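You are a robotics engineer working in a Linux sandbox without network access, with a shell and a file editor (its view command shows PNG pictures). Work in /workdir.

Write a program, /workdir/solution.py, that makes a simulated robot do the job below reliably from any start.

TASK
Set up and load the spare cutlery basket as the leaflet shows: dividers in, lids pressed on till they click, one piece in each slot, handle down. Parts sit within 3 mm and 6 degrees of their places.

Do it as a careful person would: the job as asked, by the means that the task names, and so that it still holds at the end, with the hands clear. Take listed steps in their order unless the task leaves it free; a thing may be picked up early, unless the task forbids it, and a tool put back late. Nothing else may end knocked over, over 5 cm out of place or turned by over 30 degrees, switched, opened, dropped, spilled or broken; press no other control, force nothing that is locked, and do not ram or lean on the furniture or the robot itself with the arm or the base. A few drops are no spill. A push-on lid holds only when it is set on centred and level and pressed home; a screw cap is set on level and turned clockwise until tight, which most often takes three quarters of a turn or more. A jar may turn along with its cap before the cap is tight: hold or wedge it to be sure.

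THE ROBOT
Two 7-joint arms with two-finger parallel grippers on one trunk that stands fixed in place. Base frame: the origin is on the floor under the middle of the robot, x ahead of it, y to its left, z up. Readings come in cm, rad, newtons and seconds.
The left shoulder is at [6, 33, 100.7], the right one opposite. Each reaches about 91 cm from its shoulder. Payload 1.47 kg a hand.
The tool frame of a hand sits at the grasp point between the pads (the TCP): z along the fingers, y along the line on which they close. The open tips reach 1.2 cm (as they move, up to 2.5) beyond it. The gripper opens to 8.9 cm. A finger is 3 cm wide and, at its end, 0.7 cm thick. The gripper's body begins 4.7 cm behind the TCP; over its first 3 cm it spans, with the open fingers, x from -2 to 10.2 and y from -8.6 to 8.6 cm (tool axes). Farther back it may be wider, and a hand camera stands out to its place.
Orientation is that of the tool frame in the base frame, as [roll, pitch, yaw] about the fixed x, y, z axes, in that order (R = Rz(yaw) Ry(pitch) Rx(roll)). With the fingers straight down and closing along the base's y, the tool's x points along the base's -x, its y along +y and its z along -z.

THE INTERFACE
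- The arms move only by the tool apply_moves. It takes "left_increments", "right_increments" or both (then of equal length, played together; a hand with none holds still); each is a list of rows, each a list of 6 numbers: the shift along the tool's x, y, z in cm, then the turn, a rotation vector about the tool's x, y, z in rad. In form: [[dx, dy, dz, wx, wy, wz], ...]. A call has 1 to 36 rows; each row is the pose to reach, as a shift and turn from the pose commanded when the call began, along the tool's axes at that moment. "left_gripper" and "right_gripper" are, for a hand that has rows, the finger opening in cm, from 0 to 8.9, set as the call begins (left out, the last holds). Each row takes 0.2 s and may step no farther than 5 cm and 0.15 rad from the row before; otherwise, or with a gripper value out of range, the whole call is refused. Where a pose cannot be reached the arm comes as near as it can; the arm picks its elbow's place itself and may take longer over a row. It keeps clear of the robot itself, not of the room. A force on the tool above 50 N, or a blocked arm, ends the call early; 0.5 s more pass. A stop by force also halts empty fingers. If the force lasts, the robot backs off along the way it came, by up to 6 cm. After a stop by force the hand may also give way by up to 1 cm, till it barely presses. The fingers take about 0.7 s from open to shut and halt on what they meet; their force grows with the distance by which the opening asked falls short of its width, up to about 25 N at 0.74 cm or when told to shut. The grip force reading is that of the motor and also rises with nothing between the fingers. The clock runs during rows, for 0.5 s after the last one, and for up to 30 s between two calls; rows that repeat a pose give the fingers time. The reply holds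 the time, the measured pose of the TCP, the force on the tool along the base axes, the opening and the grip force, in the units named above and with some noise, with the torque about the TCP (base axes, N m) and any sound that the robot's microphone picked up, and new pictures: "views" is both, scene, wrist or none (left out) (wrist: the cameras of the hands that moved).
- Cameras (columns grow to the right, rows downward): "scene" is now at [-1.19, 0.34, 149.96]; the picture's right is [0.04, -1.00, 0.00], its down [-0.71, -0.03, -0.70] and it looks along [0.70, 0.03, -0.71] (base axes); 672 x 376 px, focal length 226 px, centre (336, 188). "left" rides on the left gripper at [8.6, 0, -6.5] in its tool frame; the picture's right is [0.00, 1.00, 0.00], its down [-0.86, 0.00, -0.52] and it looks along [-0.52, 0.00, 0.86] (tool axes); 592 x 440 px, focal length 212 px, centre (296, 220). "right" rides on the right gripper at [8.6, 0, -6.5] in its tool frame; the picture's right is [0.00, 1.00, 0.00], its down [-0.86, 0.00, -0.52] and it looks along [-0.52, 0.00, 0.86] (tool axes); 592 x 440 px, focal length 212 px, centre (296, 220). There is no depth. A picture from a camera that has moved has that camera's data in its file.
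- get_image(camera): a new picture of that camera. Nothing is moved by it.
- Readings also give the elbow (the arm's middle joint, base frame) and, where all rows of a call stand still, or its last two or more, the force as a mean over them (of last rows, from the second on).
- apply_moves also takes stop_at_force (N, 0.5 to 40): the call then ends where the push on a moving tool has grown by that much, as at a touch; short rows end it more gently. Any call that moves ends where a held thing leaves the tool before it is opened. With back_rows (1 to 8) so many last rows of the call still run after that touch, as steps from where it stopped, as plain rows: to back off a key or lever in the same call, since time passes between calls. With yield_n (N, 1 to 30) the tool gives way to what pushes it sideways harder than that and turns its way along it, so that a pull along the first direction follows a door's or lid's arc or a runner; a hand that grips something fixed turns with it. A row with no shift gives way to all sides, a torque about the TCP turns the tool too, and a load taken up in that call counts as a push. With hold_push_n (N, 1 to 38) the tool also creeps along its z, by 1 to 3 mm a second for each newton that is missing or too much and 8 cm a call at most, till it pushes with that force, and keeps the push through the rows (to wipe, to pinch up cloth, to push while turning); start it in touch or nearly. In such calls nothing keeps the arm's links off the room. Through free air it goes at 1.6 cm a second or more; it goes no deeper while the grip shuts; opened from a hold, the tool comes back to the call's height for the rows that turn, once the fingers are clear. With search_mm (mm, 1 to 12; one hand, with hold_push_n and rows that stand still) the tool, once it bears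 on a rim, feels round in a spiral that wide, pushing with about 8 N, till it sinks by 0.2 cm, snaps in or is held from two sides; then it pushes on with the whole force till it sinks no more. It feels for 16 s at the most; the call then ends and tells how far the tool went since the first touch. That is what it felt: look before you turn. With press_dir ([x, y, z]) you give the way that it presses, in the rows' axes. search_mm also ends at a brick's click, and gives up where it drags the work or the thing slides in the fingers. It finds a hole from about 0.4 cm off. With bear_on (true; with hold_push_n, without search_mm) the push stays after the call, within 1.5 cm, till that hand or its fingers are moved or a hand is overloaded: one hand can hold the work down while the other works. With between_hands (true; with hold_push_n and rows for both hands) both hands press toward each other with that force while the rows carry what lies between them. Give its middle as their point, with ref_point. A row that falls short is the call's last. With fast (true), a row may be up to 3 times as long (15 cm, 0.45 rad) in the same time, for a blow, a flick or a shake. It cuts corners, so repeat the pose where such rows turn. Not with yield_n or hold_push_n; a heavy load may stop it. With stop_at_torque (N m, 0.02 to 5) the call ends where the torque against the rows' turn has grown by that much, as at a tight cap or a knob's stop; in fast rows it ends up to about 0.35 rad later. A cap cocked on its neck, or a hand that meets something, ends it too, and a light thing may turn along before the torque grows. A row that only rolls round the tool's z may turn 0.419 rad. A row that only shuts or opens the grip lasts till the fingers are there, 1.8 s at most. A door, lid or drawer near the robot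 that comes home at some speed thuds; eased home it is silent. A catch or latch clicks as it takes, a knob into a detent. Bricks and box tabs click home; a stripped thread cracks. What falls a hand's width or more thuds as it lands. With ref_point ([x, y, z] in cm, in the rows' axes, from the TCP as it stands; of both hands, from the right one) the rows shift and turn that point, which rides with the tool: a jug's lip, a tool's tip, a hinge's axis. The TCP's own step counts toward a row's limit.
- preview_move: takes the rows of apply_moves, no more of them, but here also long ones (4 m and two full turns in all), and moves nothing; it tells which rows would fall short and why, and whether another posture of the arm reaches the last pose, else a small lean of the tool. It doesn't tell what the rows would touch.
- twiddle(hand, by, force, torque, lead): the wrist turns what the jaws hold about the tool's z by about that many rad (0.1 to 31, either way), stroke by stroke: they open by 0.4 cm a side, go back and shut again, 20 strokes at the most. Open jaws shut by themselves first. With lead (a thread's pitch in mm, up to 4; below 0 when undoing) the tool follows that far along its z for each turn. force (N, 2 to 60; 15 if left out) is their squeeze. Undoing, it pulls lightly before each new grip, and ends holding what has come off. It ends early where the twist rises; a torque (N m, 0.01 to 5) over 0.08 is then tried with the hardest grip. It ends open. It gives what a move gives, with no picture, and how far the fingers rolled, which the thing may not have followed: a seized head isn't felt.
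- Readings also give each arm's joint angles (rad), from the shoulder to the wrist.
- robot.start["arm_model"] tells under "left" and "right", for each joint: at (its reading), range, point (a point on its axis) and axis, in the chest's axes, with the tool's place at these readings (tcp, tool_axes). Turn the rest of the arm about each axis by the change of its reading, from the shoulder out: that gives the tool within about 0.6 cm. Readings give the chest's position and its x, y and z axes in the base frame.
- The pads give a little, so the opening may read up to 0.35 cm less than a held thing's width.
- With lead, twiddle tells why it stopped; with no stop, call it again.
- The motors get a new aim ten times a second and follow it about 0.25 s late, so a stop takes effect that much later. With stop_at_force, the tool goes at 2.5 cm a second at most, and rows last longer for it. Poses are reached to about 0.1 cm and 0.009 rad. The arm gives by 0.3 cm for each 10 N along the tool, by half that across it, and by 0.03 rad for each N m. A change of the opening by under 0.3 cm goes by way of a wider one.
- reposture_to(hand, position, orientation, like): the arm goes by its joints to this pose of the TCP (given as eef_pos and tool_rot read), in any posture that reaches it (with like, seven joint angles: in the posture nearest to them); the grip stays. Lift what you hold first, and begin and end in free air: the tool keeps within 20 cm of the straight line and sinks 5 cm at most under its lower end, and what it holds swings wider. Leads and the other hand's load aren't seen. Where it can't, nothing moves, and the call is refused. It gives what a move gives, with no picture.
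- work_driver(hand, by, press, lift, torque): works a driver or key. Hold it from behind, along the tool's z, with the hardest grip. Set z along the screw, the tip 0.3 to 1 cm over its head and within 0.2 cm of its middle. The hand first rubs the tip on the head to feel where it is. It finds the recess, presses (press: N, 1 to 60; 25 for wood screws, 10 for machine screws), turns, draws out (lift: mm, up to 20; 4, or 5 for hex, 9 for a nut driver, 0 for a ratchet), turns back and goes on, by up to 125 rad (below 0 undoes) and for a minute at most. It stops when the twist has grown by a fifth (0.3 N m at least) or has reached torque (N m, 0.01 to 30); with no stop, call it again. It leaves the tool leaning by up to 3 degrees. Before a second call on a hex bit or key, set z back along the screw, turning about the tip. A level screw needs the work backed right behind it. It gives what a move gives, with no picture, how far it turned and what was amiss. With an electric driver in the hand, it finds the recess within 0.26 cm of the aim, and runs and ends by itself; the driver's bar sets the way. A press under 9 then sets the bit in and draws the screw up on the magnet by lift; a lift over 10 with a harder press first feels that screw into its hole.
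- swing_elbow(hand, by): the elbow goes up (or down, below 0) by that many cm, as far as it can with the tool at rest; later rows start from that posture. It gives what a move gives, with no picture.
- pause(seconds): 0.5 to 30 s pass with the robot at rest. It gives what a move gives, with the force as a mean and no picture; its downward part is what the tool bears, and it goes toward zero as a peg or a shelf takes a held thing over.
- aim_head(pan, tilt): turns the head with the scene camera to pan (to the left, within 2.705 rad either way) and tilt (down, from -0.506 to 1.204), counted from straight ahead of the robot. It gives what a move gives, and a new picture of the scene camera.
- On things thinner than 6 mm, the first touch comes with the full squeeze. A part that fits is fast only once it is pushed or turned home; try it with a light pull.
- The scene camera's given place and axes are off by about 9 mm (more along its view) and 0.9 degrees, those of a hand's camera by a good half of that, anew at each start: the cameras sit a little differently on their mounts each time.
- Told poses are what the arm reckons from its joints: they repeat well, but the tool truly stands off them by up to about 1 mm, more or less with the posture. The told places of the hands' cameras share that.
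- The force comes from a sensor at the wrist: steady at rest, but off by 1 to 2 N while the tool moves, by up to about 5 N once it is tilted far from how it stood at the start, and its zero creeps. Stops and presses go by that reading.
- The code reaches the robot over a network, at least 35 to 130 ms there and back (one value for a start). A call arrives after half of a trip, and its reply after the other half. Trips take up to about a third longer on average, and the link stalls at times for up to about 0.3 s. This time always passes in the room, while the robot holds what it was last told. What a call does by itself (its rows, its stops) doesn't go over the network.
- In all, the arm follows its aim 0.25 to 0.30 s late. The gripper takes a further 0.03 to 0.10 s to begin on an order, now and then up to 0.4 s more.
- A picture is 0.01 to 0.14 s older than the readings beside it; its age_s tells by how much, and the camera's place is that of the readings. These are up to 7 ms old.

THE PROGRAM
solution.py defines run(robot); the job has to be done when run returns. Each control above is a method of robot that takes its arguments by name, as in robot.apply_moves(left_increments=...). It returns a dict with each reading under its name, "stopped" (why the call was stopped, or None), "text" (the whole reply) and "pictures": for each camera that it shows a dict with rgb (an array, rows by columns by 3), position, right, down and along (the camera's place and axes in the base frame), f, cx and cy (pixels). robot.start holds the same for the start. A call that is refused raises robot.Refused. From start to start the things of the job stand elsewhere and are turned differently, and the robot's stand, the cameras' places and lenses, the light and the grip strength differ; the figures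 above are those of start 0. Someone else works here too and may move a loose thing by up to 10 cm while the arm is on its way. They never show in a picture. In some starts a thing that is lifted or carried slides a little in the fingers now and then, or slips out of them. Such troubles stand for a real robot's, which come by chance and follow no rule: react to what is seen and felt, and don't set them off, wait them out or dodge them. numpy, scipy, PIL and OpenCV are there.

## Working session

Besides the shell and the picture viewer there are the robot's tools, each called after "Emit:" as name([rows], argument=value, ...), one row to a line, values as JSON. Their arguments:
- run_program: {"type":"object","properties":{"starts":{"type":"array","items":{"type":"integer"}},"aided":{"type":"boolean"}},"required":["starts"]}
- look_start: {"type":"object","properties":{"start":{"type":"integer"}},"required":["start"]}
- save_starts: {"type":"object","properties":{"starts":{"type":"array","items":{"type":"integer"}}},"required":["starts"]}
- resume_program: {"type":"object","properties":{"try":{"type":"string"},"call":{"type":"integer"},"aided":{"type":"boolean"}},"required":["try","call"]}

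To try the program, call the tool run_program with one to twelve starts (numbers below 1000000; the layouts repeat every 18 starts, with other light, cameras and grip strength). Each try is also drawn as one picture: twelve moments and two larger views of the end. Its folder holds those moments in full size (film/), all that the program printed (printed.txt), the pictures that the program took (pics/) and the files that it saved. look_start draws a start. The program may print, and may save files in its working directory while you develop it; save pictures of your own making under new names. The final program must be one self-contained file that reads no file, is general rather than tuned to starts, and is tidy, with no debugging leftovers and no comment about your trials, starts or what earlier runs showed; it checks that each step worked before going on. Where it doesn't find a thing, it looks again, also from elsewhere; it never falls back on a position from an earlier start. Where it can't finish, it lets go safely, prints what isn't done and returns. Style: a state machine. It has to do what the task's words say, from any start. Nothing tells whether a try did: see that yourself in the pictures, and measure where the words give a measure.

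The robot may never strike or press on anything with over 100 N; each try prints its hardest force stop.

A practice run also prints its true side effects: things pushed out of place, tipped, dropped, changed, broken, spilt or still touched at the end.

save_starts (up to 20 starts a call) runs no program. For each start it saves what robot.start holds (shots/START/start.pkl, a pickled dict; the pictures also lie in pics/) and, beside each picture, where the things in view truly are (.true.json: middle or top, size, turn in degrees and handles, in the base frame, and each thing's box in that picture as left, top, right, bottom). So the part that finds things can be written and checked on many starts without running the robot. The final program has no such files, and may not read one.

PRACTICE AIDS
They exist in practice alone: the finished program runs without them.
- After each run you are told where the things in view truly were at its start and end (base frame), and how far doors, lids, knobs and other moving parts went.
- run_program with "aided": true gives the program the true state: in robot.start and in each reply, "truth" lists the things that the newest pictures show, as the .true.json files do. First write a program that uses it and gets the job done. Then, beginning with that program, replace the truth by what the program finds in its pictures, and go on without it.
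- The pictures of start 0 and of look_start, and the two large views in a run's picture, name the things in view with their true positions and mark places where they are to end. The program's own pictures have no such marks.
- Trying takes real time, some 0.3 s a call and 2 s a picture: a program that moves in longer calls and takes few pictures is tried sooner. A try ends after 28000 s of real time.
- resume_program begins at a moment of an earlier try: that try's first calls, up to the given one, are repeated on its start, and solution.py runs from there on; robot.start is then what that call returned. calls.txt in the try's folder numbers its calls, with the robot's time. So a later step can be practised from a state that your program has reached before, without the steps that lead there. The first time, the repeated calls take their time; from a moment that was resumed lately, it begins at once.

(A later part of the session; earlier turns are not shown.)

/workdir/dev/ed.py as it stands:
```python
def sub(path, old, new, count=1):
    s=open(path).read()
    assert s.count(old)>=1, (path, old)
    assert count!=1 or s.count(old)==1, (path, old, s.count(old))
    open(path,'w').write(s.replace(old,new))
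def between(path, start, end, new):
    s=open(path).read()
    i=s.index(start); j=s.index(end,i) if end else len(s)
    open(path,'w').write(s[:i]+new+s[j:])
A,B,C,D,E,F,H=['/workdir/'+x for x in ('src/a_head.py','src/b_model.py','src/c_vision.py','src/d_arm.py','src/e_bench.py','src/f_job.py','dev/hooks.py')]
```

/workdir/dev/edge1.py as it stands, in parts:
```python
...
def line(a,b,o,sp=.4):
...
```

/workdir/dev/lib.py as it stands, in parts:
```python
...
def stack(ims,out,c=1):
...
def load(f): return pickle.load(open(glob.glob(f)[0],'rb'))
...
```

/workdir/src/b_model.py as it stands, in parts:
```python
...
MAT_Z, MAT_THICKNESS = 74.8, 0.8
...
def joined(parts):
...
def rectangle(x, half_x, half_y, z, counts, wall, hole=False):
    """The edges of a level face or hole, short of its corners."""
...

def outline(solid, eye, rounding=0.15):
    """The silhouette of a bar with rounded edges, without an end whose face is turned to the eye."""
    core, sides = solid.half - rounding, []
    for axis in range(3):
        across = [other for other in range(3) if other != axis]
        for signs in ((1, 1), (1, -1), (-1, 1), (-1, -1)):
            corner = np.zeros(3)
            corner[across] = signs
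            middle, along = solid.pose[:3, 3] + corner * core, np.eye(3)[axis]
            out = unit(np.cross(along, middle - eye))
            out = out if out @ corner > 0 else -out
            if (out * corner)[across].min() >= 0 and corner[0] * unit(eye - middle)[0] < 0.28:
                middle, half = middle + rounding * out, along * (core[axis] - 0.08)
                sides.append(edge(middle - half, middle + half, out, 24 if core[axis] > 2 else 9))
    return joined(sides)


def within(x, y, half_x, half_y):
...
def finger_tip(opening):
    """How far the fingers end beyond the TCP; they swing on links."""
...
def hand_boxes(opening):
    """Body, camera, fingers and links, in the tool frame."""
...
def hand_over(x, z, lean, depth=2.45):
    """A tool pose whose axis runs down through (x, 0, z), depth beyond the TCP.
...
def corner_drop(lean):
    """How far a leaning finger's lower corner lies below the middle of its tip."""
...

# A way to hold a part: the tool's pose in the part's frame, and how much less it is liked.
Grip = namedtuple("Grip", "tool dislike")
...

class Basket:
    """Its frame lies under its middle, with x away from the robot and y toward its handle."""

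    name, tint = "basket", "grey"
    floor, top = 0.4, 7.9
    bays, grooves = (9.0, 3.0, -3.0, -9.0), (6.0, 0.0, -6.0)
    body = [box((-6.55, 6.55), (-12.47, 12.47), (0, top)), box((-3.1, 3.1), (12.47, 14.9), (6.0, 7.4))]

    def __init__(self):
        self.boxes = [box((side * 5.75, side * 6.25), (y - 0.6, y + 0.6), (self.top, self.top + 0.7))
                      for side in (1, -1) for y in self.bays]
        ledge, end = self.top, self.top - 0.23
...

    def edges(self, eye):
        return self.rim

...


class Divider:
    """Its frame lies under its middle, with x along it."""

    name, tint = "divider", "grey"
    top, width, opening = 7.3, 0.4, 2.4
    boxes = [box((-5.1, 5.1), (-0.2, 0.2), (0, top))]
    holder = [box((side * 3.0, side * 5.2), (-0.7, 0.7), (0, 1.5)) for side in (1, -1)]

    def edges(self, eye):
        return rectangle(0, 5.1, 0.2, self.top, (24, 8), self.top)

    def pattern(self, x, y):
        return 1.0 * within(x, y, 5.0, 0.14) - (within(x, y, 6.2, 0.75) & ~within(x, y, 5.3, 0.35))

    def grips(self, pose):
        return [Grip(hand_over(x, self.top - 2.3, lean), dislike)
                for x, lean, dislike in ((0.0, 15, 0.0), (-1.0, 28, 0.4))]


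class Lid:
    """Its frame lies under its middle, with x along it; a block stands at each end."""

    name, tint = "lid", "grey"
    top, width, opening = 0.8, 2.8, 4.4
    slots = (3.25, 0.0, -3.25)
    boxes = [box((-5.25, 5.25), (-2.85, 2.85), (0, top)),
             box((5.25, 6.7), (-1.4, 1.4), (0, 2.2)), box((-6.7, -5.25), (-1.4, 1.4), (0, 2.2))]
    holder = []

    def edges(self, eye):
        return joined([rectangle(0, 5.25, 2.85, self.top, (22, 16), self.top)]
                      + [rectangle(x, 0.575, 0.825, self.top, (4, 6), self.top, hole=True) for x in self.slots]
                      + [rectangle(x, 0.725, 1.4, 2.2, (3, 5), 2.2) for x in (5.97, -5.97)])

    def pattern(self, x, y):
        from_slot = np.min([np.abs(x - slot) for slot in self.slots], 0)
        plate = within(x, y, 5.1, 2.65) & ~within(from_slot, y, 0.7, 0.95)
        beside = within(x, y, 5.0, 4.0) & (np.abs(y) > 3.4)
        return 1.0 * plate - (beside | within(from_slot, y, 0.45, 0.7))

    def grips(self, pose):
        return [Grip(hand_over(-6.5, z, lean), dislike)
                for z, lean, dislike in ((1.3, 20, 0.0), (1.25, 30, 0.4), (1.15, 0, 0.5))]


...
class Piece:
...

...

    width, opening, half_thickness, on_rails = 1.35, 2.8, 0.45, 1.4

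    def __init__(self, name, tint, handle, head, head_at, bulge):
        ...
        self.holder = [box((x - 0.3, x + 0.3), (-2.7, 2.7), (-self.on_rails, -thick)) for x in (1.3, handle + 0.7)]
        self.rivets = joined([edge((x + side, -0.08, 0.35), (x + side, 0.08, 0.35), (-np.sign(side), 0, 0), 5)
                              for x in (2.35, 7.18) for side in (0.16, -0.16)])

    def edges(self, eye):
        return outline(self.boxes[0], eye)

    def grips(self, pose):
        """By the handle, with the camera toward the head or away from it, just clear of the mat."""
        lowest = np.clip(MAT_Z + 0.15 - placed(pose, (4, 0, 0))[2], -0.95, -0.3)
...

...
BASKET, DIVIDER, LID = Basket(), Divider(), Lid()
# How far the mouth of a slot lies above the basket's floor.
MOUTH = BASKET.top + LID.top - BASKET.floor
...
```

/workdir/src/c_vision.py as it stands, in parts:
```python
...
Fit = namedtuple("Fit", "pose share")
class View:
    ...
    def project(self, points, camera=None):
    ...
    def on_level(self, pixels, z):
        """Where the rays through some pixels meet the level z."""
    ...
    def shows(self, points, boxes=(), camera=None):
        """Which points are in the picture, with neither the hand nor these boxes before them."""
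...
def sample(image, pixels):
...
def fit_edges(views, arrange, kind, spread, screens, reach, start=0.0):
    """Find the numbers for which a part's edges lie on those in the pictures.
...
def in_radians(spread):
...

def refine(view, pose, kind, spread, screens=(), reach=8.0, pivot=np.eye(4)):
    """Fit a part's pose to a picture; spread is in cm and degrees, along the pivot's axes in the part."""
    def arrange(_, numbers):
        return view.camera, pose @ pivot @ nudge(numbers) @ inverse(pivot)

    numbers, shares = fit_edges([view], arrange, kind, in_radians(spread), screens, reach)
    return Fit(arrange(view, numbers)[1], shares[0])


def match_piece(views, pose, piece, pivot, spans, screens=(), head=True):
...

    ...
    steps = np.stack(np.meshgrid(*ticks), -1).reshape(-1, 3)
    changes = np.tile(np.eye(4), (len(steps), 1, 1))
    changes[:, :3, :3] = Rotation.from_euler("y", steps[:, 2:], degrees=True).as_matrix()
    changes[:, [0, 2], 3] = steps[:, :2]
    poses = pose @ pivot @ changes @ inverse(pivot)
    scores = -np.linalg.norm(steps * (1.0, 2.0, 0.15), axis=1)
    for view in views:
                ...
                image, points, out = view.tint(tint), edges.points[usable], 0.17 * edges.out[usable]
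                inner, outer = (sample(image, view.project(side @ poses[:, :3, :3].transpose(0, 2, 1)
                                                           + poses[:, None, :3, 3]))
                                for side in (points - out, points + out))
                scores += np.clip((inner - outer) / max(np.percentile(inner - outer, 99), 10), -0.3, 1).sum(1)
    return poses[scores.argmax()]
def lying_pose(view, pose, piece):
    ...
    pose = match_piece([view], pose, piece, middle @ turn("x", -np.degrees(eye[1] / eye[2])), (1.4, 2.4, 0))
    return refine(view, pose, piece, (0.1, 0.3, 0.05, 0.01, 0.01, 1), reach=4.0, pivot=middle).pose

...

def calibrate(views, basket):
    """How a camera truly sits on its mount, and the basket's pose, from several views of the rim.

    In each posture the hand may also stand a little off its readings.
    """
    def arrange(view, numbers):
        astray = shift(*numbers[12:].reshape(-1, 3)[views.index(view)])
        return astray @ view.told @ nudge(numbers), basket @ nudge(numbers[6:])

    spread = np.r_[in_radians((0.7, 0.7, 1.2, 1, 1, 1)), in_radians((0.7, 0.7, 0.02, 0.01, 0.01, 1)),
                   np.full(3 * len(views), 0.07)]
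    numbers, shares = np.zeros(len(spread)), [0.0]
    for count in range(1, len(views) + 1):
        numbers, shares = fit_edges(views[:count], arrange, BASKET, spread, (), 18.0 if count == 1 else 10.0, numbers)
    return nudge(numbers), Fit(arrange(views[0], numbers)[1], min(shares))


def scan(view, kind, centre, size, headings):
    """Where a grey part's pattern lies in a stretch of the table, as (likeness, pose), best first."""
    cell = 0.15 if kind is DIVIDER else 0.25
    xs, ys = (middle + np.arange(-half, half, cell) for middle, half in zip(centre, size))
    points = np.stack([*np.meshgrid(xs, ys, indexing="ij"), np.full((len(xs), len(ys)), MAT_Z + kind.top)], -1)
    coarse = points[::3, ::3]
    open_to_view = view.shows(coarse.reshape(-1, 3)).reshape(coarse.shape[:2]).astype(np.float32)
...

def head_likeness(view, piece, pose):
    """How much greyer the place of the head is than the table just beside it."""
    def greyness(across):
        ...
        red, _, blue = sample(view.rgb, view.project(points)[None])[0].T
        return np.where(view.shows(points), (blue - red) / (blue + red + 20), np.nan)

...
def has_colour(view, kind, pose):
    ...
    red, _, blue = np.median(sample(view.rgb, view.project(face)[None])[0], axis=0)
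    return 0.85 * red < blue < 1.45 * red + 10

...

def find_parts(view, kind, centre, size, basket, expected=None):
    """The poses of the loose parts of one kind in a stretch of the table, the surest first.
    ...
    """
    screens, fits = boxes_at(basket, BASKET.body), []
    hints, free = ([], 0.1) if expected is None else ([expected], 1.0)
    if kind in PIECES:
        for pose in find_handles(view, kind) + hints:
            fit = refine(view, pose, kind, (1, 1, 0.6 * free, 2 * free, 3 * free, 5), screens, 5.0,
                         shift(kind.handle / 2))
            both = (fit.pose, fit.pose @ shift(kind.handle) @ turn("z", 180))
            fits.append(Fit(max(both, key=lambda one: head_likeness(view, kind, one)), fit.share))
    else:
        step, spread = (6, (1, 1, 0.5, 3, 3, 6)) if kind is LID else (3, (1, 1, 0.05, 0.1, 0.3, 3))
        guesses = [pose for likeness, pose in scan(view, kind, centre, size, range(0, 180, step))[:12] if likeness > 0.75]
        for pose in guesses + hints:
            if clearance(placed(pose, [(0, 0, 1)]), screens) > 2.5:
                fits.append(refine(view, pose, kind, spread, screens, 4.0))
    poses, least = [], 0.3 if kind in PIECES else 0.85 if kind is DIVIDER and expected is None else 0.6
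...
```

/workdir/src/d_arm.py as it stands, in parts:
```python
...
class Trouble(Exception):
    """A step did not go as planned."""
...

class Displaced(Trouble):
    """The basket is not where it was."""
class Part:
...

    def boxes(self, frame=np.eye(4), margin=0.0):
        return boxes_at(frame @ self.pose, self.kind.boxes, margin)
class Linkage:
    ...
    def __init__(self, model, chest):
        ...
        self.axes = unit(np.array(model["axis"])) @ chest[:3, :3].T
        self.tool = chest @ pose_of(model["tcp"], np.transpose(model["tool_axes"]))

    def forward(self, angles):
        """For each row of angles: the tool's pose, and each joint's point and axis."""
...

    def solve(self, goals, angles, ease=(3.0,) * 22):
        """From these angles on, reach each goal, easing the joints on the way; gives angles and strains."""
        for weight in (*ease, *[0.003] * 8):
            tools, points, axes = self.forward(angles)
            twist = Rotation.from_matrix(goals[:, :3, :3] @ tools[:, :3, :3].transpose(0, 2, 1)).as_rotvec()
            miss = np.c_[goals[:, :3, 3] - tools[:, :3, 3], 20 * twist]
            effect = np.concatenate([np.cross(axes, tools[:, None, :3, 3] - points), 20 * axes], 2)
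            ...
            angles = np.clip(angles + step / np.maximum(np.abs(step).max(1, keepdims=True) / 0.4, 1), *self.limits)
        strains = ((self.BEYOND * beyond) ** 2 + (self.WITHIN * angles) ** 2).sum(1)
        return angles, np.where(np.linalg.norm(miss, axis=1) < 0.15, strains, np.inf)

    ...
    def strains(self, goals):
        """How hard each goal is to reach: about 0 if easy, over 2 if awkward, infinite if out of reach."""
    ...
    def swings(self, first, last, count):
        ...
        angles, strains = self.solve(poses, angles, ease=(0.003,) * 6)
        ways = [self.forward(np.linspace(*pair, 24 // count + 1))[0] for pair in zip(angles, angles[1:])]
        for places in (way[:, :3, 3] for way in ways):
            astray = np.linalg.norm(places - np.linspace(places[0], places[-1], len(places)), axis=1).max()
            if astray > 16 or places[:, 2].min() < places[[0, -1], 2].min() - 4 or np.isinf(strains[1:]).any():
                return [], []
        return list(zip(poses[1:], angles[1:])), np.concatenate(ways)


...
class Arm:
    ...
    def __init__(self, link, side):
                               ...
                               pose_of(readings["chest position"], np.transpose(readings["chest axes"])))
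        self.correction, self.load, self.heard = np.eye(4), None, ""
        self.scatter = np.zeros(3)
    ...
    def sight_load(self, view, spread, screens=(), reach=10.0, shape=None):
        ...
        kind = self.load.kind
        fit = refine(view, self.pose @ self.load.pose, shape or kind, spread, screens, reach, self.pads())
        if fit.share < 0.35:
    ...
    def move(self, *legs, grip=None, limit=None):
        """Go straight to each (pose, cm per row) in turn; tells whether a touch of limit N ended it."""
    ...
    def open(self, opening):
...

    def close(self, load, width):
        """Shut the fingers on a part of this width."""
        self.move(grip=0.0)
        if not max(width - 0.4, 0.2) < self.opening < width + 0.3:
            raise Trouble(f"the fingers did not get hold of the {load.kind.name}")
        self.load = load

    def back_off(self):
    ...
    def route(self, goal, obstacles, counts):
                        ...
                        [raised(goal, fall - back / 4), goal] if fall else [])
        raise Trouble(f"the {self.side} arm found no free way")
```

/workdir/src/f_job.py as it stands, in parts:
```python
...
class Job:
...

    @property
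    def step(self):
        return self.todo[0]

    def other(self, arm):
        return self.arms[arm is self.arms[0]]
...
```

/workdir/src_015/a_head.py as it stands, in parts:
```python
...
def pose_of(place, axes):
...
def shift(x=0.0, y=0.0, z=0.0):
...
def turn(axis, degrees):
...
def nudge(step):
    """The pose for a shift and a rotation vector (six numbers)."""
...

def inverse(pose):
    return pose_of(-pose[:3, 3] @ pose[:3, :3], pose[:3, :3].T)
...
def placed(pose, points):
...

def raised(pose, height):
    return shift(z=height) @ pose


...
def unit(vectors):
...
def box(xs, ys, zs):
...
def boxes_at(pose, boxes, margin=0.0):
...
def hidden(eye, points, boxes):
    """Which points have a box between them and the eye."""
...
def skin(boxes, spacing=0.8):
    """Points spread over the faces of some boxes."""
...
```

```bash
cd /workdir && cp -r src tmp/src_017 && cat > tmp/e1.py <<'E'
import sys; sys.path.insert(0,'dev')
from ed import *
# ---- poses
sub(A,'''def inverse(pose):''','''def nudges(steps):
    poses = np.tile(np.eye(4), (len(steps), 1, 1))
    poses[:, :3, :3], poses[:, :3, 3] = Rotation.from_rotvec(steps[:, 3:]).as_matrix(), steps[:, :3]
    return poses


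def inverse(pose):''')
sub(A,'''def raised(pose, height):
    return shift(z=height) @ pose
''','''def placed_by_each(poses, points):
    return points @ poses[:, :3, :3].transpose(0, 2, 1) + poses[:, None, :3, 3]


def raised(pose, height):
    return shift(z=height) @ pose


def backed(tool, distance):
    """A tool's pose drawn back, as nearly upward as it can go without moving along its closing line."""
    closing = tool[:3, 1]
    return shift(*distance * unit((0, 0, 1) - closing[2] * closing)) @ tool
''')
# ---- model
sub(B,'''def outline(solid, eye, rounding=0.15):
    """The silhouette of a bar with rounded edges, without an end whose face is turned to the eye."""
''','''def outline(solid, eye, rounding, facing):
    """The silhouette of a box with rounded edges, without an end whose face is turned that much to the eye."""
''')
sub(B,"corner[0] * unit(eye - middle)[0] < 0.28:","corner[0] * unit(eye - middle)[0] < facing:")
sub(B,"return outline(self.boxes[0], eye)","return outline(self.boxes[0], eye, 0.15, 0.28)")
between(B,"# A way to hold a part:","class Basket:",'''# A way to hold a part: the tool's pose in the part's frame, how much less it is liked, the part's width
# there, how wide the fingers open for it, how far short they may stop, and whether the part can be put
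# in its place so held.
Grip = namedtuple("Grip", "tool dislike width opening slack last", defaults=(0.0, 0.0, 0.4, True))

# Each kind of part below tells its colour (tint), its solid boxes and those of its holder, the edges to
# look for from an eye, the turns (flips) that leave it the same, the grips that suit it where it lies,
# the last grips for putting it in, and its poses when it is laid on the mat or offered to the other hand.
# A grey part's pattern is 1 on its pale top face, which lies at the height top, and -1 on what is darker
# beside it.


''')
sub(B,'''    body = [box((-6.55, 6.55), (-12.47, 12.47), (0, top)), box((-3.1, 3.1), (12.47, 14.9), (6.0, 7.4))]
''','''    body = [box((-6.55, 6.55), (-12.47, 12.47), (0, top)), box((-3.1, 3.1), (12.47, 14.9), (6.0, 7.4))]
    long_walls = [box((5.17, 6.55), (-12.47, 12.47), (0, top)), box((-6.55, -5.17), (-12.47, 12.47), (0, top))]
''')
between(B,"class Divider:","class Lid:",'''class Divider:
    """Its frame lies under its middle, with x along it.  Its top has a broad band without holes."""

    name, tint, flips = "divider", "grey", (0, 180)
    top = 7.3
    boxes = [box((-5.1, 5.1), (-0.2, 0.2), (0, top))]
    holder = [box((end * 3.0, end * 5.2), (side * 0.25, side * 0.7), (0, 1.5)) for end in (1, -1) for side in (1, -1)]
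    holes = np.array([(x, 0, z) for x in np.arange(-3.6, 3.7, 0.8) for z in np.arange(1.15, 5.7, 0.9)])
    upside_down = shift(z=top) @ turn("x", 180)
    lying = [turn("z", way) @ shift(z=0.2) @ turn("x", side) @ shift(z=-3.65)
             for way in (0, 180) for side in (90, -90)]

    def edges(self, eye):
        return rectangle(0, 5.1, 0.2, self.top, (24, 8), self.top)

    def pattern(self, x, y):
        return 1.0 * within(x, y, 5.0, 0.14) - (within(x, y, 6.2, 0.75) & ~within(x, y, 5.3, 0.35))

    def by_top(self, x, lean, depth, dislike):
        return Grip(hand_over(x, self.top - depth, lean), dislike, 0.4, 2.4)

    def by_edges(self, pose, x, way, give, depth):
        """From above, across the top and the bottom edge; the hand rolls by up to give degrees less than the plate."""
        face = shift(x, 0, self.top / 2) @ turn("x", -90 if pose[2, 1] > 0 else 90) @ turn("z", way)
        roll = np.degrees(np.arcsin((pose @ face)[2, 1]))
        spared = np.clip(roll, -give, give)
        tool = face @ turn("x", -spared) @ hand_over(0, 0, 0, finger_tip(self.top))
        overlap = self.top / 2 * abs(np.sin(np.radians(spared)))
        lowest = placed(pose @ tool, skin(hand_boxes(self.top), 9))[:, 2].min()
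        depth = min(depth, (lowest - floor_under(self, pose)) / abs((pose @ tool)[2, 2]) - overlap)
        dislike = 1.2 - depth + 0.02 * give if abs(roll) < 40 and depth > 0 else np.inf
        return Grip(tool @ shift(z=depth + overlap), dislike, 7.2, 8.7, max(depth, 0.3), False)

    def grips(self, pose):
        """By the top edge; less deep or nearer an end if something leans there; across the edges if it lies."""
        return (self.last_grips()
                + [self.by_top(x, lean, depth, 1.0 + 0.15 * abs(x) + 0.7 * (2.3 - depth))
                   for x, lean in ((0, 15), (0, 0), (2.5, 15), (-2.5, 15), (4.2, 0), (-4.2, 15)) for depth in (2, 1.3)]
                + [self.by_edges(pose, x, way, give, depth) for x in (3.5, -3.5, 1.5, -1.5, 0) for way in (0, 180)
                   for give in (0, 15) for depth in (1.0, 0.4)])

    def last_grips(self):
        return [self.by_top(0.0, 15, 2.3, 0.0), self.by_top(-1.0, 28, 2.3, 0.4), self.by_top(1.0, 0, 2.3, 0.6)]

    def offers(self, side):
        return [shift(0, y, z) @ turn("z", way) @ turn("x", -roll * side) @ shift(z=-self.top / 2)
                for y, z, way, roll in product((-8, 0, 8), (13, 17), (-25, 0, 25), (35, 55))]


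class Plate:
    """A divider as it is known from any side: by its silhouette."""

    tint, boxes = "grey", []

    def edges(self, eye):
        return outline(Divider.boxes[0], eye, 0.01, 1.0)


''')
sub(B,'''    name, tint = "lid", "grey"
    top, width, opening = 0.8, 2.8, 4.4
    slots = (3.25, 0.0, -3.25)
''','''    name, tint, flips = "lid", "grey", (0, 180)
    top, slots = 0.8, (3.25, 0.0, -3.25)
''')
sub(B,'''    holder = []

''','''    holder, lying = [], [turn("z", way) for way in (0, 60, -60)]

''')
sub(B,'''        return [Grip(hand_over(-6.5, z, lean), dislike)
''','''        return self.last_grips()

    def last_grips(self):
        return [Grip(hand_over(-6.5, z, lean), dislike, 2.8, 4.4)
''')
sub(B,'''    width, opening, half_thickness, on_rails = 1.35, 2.8, 0.45, 1.4
''','''    width, half_thickness, on_rails, flips = 1.35, 0.45, 1.4, (0,)
''')
sub(B,'''        self.rivets = joined(''','''        self.lying = [turn("z", way) @ shift(-length / 2, 0, thick) for way in (90, -90)]
        self.rivets = joined(''')
between(B,'''        """By the handle, with the camera toward''',"# How far the mouth",'''        """By the handle, with the camera toward the head or away from it, clear of the mat or of the rails."""
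        deep = np.clip(MAT_Z + 0.15 - placed(pose, (4, 0, 0))[2], -0.95, -0.3)
        holds = ((3.8, 0, 28, 0.0), (3.5, 0, 17, 0.3), (4.0, 180, 0, 0.3), (4.0, 180, -15, 0.6),
                 (2.0, 0, 28, 0.9), (5.5, 0, 28, 0.9), (5.5, 180, -15, 1.2))
        return [Grip(shift(x) @ turn("z", way) @ hand_over(0, lowest + corner_drop(lean), lean), dislike + more,
                     self.width, 2.8, 0.1 - lowest, False)
                for lowest, more in ((deep, 0.0), (-0.3, 0.8)) for x, way, lean, dislike in holds]

    def last_grips(self):
        """Across the head, leaning so that the piece can be stood on its handle from above."""
        return [Grip(turn("z", 180) @ hand_over(-self.head_at, 0, lean, depth=1.0), dislike,
                     self.head.width, self.head.width + 1.2) for lean, dislike in ((55, 0.0), (50, 0.3), (46, 0.8))]

    def offers(self, side):
        return [shift(0, y, 7) @ turn("z", way * side) @ shift(-9) for y in range(-12, 13, 6) for way in (90, 110)]


def floor_under(kind, pose):
    """The height of what a part lies on: the mat, or the table beside it."""
    lowest = placed(pose, skin(kind.boxes[:1], 99))[:, 2].min()
    return MAT_Z if lowest > MAT_Z - MAT_THICKNESS / 2 else MAT_Z - MAT_THICKNESS


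BASKET, DIVIDER, PLATE, LID = Basket(), Divider(), Plate(), Lid()
''')
# ---- vision
sub(C,'''def refine(view, pose, kind, spread, screens=(), reach=8.0, pivot=np.eye(4)):
    """Fit a part's pose to a picture; spread is in cm and degrees, along the pivot's axes in the part."""
    def arrange(_, numbers):
        return view.camera, pose @ pivot @ nudge(numbers) @ inverse(pivot)

    numbers, shares = fit_edges([view], arrange, kind, in_radians(spread), screens, reach)
    return Fit(arrange(view, numbers)[1], shares[0])
''','''def refine(views, pose, kind, spread, screens=(), reach=8.0, pivot=np.eye(4)):
    """Fit a part's pose to some pictures; spread is in cm and degrees, along the pivot's axes in the part."""
    def arrange(view, numbers):
        return view.camera, pose @ pivot @ nudge(numbers) @ inverse(pivot)

    numbers, shares = fit_edges(views, arrange, kind, in_radians(spread), screens, reach)
    return Fit(arrange(views[0], numbers)[1], np.mean(shares))


def surest(fits):
    return max(fits, key=lambda fit: fit.share, default=Fit(None, 0.0))
''')
sub(C,'''    changes = np.tile(np.eye(4), (len(steps), 1, 1))
    changes[:, :3, :3] = Rotation.from_euler("y", steps[:, 2:], degrees=True).as_matrix()
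    changes[:, [0, 2], 3] = steps[:, :2]
    poses = pose @ pivot @ changes @ inverse(pivot)
''','''    poses = pose @ pivot @ nudges(steps * (1, 1, np.pi / 180) @ np.eye(6)[[0, 2, 4]]) @ inverse(pivot)
''')
sub(C,'''                inner, outer = (sample(image, view.project(side @ poses[:, :3, :3].transpose(0, 2, 1)
                                                           + poses[:, None, :3, 3]))
                                for side in (points - out, points + out))
''','''                inner, outer = (sample(image, view.project(placed_by_each(poses, side)))
                                for side in (points - out, points + out))
''')
sub(C,"return refine(view, pose, piece, (0.1","return refine([view], pose, piece, (0.1")
between(C,"def calibrate(","def scan(",'''def calibrate(views, basket):
    """How a camera truly sits on its mount, and the basket's pose, from several views of the rim.

    In each posture the hand may also stand a little off its readings.  The camera's place along its
    view is the least sure, so the fit begins from several.
    """
    def arrange(view, numbers):
        astray = shift(*numbers[12:].reshape(-1, 3)[views.index(view)])
        return astray @ view.told @ nudge(numbers), basket @ nudge(numbers[6:])

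    spread = np.r_[in_radians((0.7, 0.7, 1.2, 1, 1, 1)), in_radians((0.7, 0.7, 0.02, 0.01, 0.01, 1)),
                   np.full(3 * len(views), 0.07)]
    results = []
    for along in (0.0, -1.5, -3.0, 1.5):
        numbers, shares = along * np.eye(len(spread))[2], [0.0]
        for count in range(1, len(views) + 1):
            reach = 18.0 if count == 1 else 10.0
            numbers, shares = fit_edges(views[:count], arrange, BASKET, spread, (), reach, numbers)
        results.append((nudge(numbers), Fit(basket @ nudge(numbers[6:]), min(shares))))
    return max(results, key=lambda result: result[1].share)


''')
sub(C,"def head_likeness(view, piece, pose):","def head_likeness(view, piece, pose, screens):")
sub(C,"np.where(view.shows(points), (blue","np.where(view.shows(points, screens), (blue")
sub(C,"return 0.85 * red < blue","return 0.85 * red - 6 < blue")
sub(C,"def find_parts(view, kind, centre, size, basket, expected=None):","def find_parts(view, kind, centre, size, screens, expected=None):")
sub(C,'''    screens, fits = boxes_at(basket, BASKET.body), []
    hints, free = ([], 0.1) if expected is None else ([expected], 1.0)
''','''    hints, free = ([], 0.1) if expected is None else ([expected], 1.0)
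    fits = []
''')
sub(C,"fit = refine(view, pose, kind, (1, 1, 0.6","fit = refine([view], pose, kind, (1, 1, 0.6")
sub(C,"head_likeness(view, kind, one))","head_likeness(view, kind, one, screens))")
sub(C,'''        guesses = [pose for likeness, pose in scan(view, kind, centre, size, range(0, 180, step))[:12] if likeness > 0.75]
        for pose in guesses + hints:
''','''        guesses = scan(view, kind, centre, size, range(0, 180, step))[:12]
        for pose in [pose for likeness, pose in guesses if likeness > 0.75] + hints:
''')
sub(C,"fits.append(refine(view, pose, kind, spread, screens, 4.0))","fits.append(refine([view], pose, kind, spread, screens, 4.0))")
open(C,'a').write('''

def stray_grey(view, known, table):
    """A picture a third the size: 1 for grey that no known box explains, -1 for bare table, 0 if unsure."""
    rows, columns = np.mgrid[1:view.rgb.shape[0]:3, 1:view.rgb.shape[1]:3]
    points = view.on_level(np.c_[columns.ravel(), rows.ravel()], MAT_Z - 1)
    bare = within(*placed(inverse(table.pose), points).T[:2], *table.half[:2])
    bare[bare] = ~hidden(view.camera[:3, 3], points[bare], view.hand + boxes_at(np.eye(4), known, 0.25))
    bare = bare.reshape(rows.shape)
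    bare[[0, -1]] = bare[:, [0, -1]] = False
    red, _, blue = cv2.split(view.rgb[rows, columns])
    blueness = np.log((blue + 8) / (red + 8))
    usual = np.percentile(blueness[bare], 35) if bare.any() else 0.0
    return (np.clip((blueness - usual - 0.27) / 0.1, -1, 1) * bare).astype(np.float32)


def stray_spots(views, known, table):
    """The places on the table with the most grey that no known box explains, the likeliest first."""
    xs, ys = (np.arange(-half, half, 0.5) for half in table.half[:2])
    points = placed(table.pose, np.stack([*np.meshgrid(xs, ys, indexing="ij"), np.ones((len(xs), len(ys)))], -1))
    grey = np.max([sample(stray_grey(view, known, table), (view.project(points) - 1) / 3) for view in views], 0)
    amount = cv2.GaussianBlur(cv2.erode(np.maximum(grey, 0), np.ones((2, 2))), (0, 0), 6)
    peaks = np.argwhere((amount > 0.02) & (amount == cv2.dilate(amount, np.ones((21, 21)))))
    return [points[i, j] for i, j in sorted(peaks, key=lambda peak: -amount[tuple(peak)])]


def match_plate(views, guesses, kind, spread, known, table):
    """The pose, near one of the guesses, at which a grey part's plate best covers the stray grey."""
    plate, random = kind.boxes[0], np.random.default_rng(0)
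    across = plate.half.argmin()
    ticks = [[0.0] if axis == across else np.linspace(-0.93, 0.93, 9) * half for axis, half in enumerate(plate.half)]
    face = np.stack(np.meshgrid(*ticks), -1).reshape(-1, 3)
    images, poses = [stray_grey(view, known, table) for view in views], np.array(guesses) @ plate.pose
    for size in np.geomspace(1, 0.05, 14):
        steps = random.normal(size=(2000, 6)) * in_radians(spread) * size
        poses = np.concatenate([poses, poses[random.integers(len(poses), size=len(steps))] @ nudges(steps)])
        points, scores = placed_by_each(poses, face), 0.0
        for view, image in zip(views, images):
            facing = np.abs((unit(view.camera[:3, 3] - poses[:, :3, 3]) * poses[:, :3, across]).sum(1))
            scores = scores + (facing + 0.1) * sample(image, (view.project(points) - 1) / 3).mean(1)
        poses = poses[np.argsort(-scores)[:int(150 * size)]]
    return poses[0] @ inverse(plate.pose)


def mesh_contrast(views, pose, screens):
    """How much the places of a divider's holes differ from the bars beside them."""
    contrasts = []
    for view in views:
        sight = unit(placed(inverse(pose @ DIVIDER.boxes[0].pose), view.camera[:3, 3]))
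        holes = DIVIDER.holes + (0, 0.2 * np.sign(sight[1]), 0)
        if abs(sight[1]) > 0.45:
            row = np.array([placed(pose, holes + (x, 0, 0)) for x in (0, -0.4, 0.4)])
            hole, *bars = sample(view.sharp[..., 0], view.project(row))
            contrasts += list((np.abs(2 * hole - sum(bars)) / (sum(bars) + 20))[view.shows(row[0], screens)])
    return np.median(contrasts) if len(contrasts) > 20 else 0.0


def find_fallen(views, kind, spot, known, table):
    """The pose of a divider or lid that lies or leans anyhow near a spot, or None."""
    plate, most = kind.boxes[0], 90 if kind is DIVIDER else 45
    tilts = [turn("z", way) @ turn("x", roll) for way in range(0, 180, 15) for roll in range(-most, most, 15)]
    guesses = [shift(*spot[:2], MAT_Z + 0.5 + np.abs(tilt[2, :3]) @ plate.half) @ tilt @ inverse(plate.pose)
               for tilt in tilts]
    pose = match_plate(views, guesses, kind, (2, 1.5, 1.5, 12, 8, 12), known, table)
    shape = PLATE if kind is DIVIDER else kind
    pose, share = refine(views, pose, shape, (0.5, 0.5, 0.5, 5, 5, 5), known, 6.0, plate.pose)
    if kind is LID:
        return pose if share > 0.6 else None
    pose = max((pose, pose @ DIVIDER.upside_down), key=lambda one: mesh_contrast(views, one, known))
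    return pose if share > 0.4 and mesh_contrast(views, pose, known) > 0.05 else None
''')
# ---- arm
sub(D,'''class Displaced(Trouble):''','''class NoWay(Trouble):
    """No move was found that serves."""


class Displaced(Trouble):''')
sub(D,'''    def boxes(self, frame=np.eye(4), margin=0.0):''','''    @property
    def fallen(self):
        return self.pose[2, 2] < np.cos(np.radians(14))

    def boxes(self, frame=np.eye(4), margin=0.0):''')
sub(D,'''        self.tool = chest @ pose_of(model["tcp"], np.transpose(model["tool_axes"]))
''','''        self.tool = chest @ pose_of(model["tcp"], np.transpose(model["tool_axes"]))
        self.wall_y = -np.inf
''')
sub(D,'''    def solve(self, goals''','''    def wall_room(self, points, axes):
        """How far the elbow, the forearm's bulge and the wrist keep from the wall on the right."""
        return np.min([points[:, 3, 1] - 7, (points - 7.5 * axes)[:, 5, 1] - 6.5, points[:, 6, 1] - 5], 0) - self.wall_y

    def solve(self, goals''')
sub(D,'''        """From these angles on, reach each goal, easing the joints on the way; gives angles and strains."""
''','''        """From these angles on, reach each goal, easing the joints on the way; gives angles and strains.

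        Strain also comes of being near the wall, or near a posture in which the joints line up.
        """
''')
sub(D,'''        strains = ((self.BEYOND * beyond) ** 2 + (self.WITHIN * angles) ** 2).sum(1)
''','''        strains = (((self.BEYOND * beyond) ** 2 + (self.WITHIN * angles) ** 2).sum(1)
                   + 1.5 * np.maximum(1 - np.linalg.svd(effect, compute_uv=False)[:, -1] / 3, 0) ** 2
                   + 6 * np.maximum(1 - self.wall_room(points, axes) / 4, 0) ** 2)
''')
sub(D,'''        ways = [self.forward(np.linspace(*pair, 24 // count + 1))[0] for pair in zip(angles, angles[1:])]
        for places in (way[:, :3, 3] for way in ways):
            astray = np.linalg.norm(places - np.linspace(places[0], places[-1], len(places)), axis=1).max()
            if astray > 16 or places[:, 2].min() < places[[0, -1], 2].min() - 4 or np.isinf(strains[1:]).any():
                return [], []
        return list(zip(poses[1:], angles[1:])), np.concatenate(ways)
''','''        ways = [self.forward(np.linspace(*pair, 24 // count + 1)) for pair in zip(angles, angles[1:])]
        for tools, *joints in ways:
            places, room = tools[:, :3, 3], self.wall_room(*joints)
            astray = np.linalg.norm(places - np.linspace(places[0], places[-1], len(places)), axis=1).max()
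            sinks = places[:, 2].min() < places[[0, -1], 2].min() - 4
            if astray > 16 or sinks or room.min() < min(room[0], 1.0) or np.isinf(strains[1:]).any():
                return [], []
        return list(zip(poses[1:], angles[1:])), np.concatenate([way[0] for way in ways])
''')
sub(D,'''self.correction, self.load, self.heard = np.eye(4), None, ""''','''self.correction, self.load, self.grip, self.heard = np.eye(4), None, None, ""''')
sub(D,"fit = refine(view, self.pose @ self.load.pose, shape","fit = refine([view], self.pose @ self.load.pose, shape")
sub(D,'''    def close(self, load, width):
        """Shut the fingers on a part of this width."""
        self.move(grip=0.0)
        if not max(width - 0.4, 0.2) < self.opening < width + 0.3:
            raise Trouble(f"the fingers did not get hold of the {load.kind.name}")
        self.load = load
''','''    def close(self, load, grip):
        self.move(grip=0.0)
        if not max(grip.width - 0.4, 0.2) < self.opening < grip.width + 0.3:
            raise Trouble(f"the fingers did not get hold of the {load.kind.name}")
        self.load, self.grip = load, grip
''')
sub(D,'raise Trouble(f"the {self.side} arm found no free way")','raise NoWay(f"the {self.side} arm found no free way")')
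E
python3 tmp/e1.py
```

```text
(no output)
```

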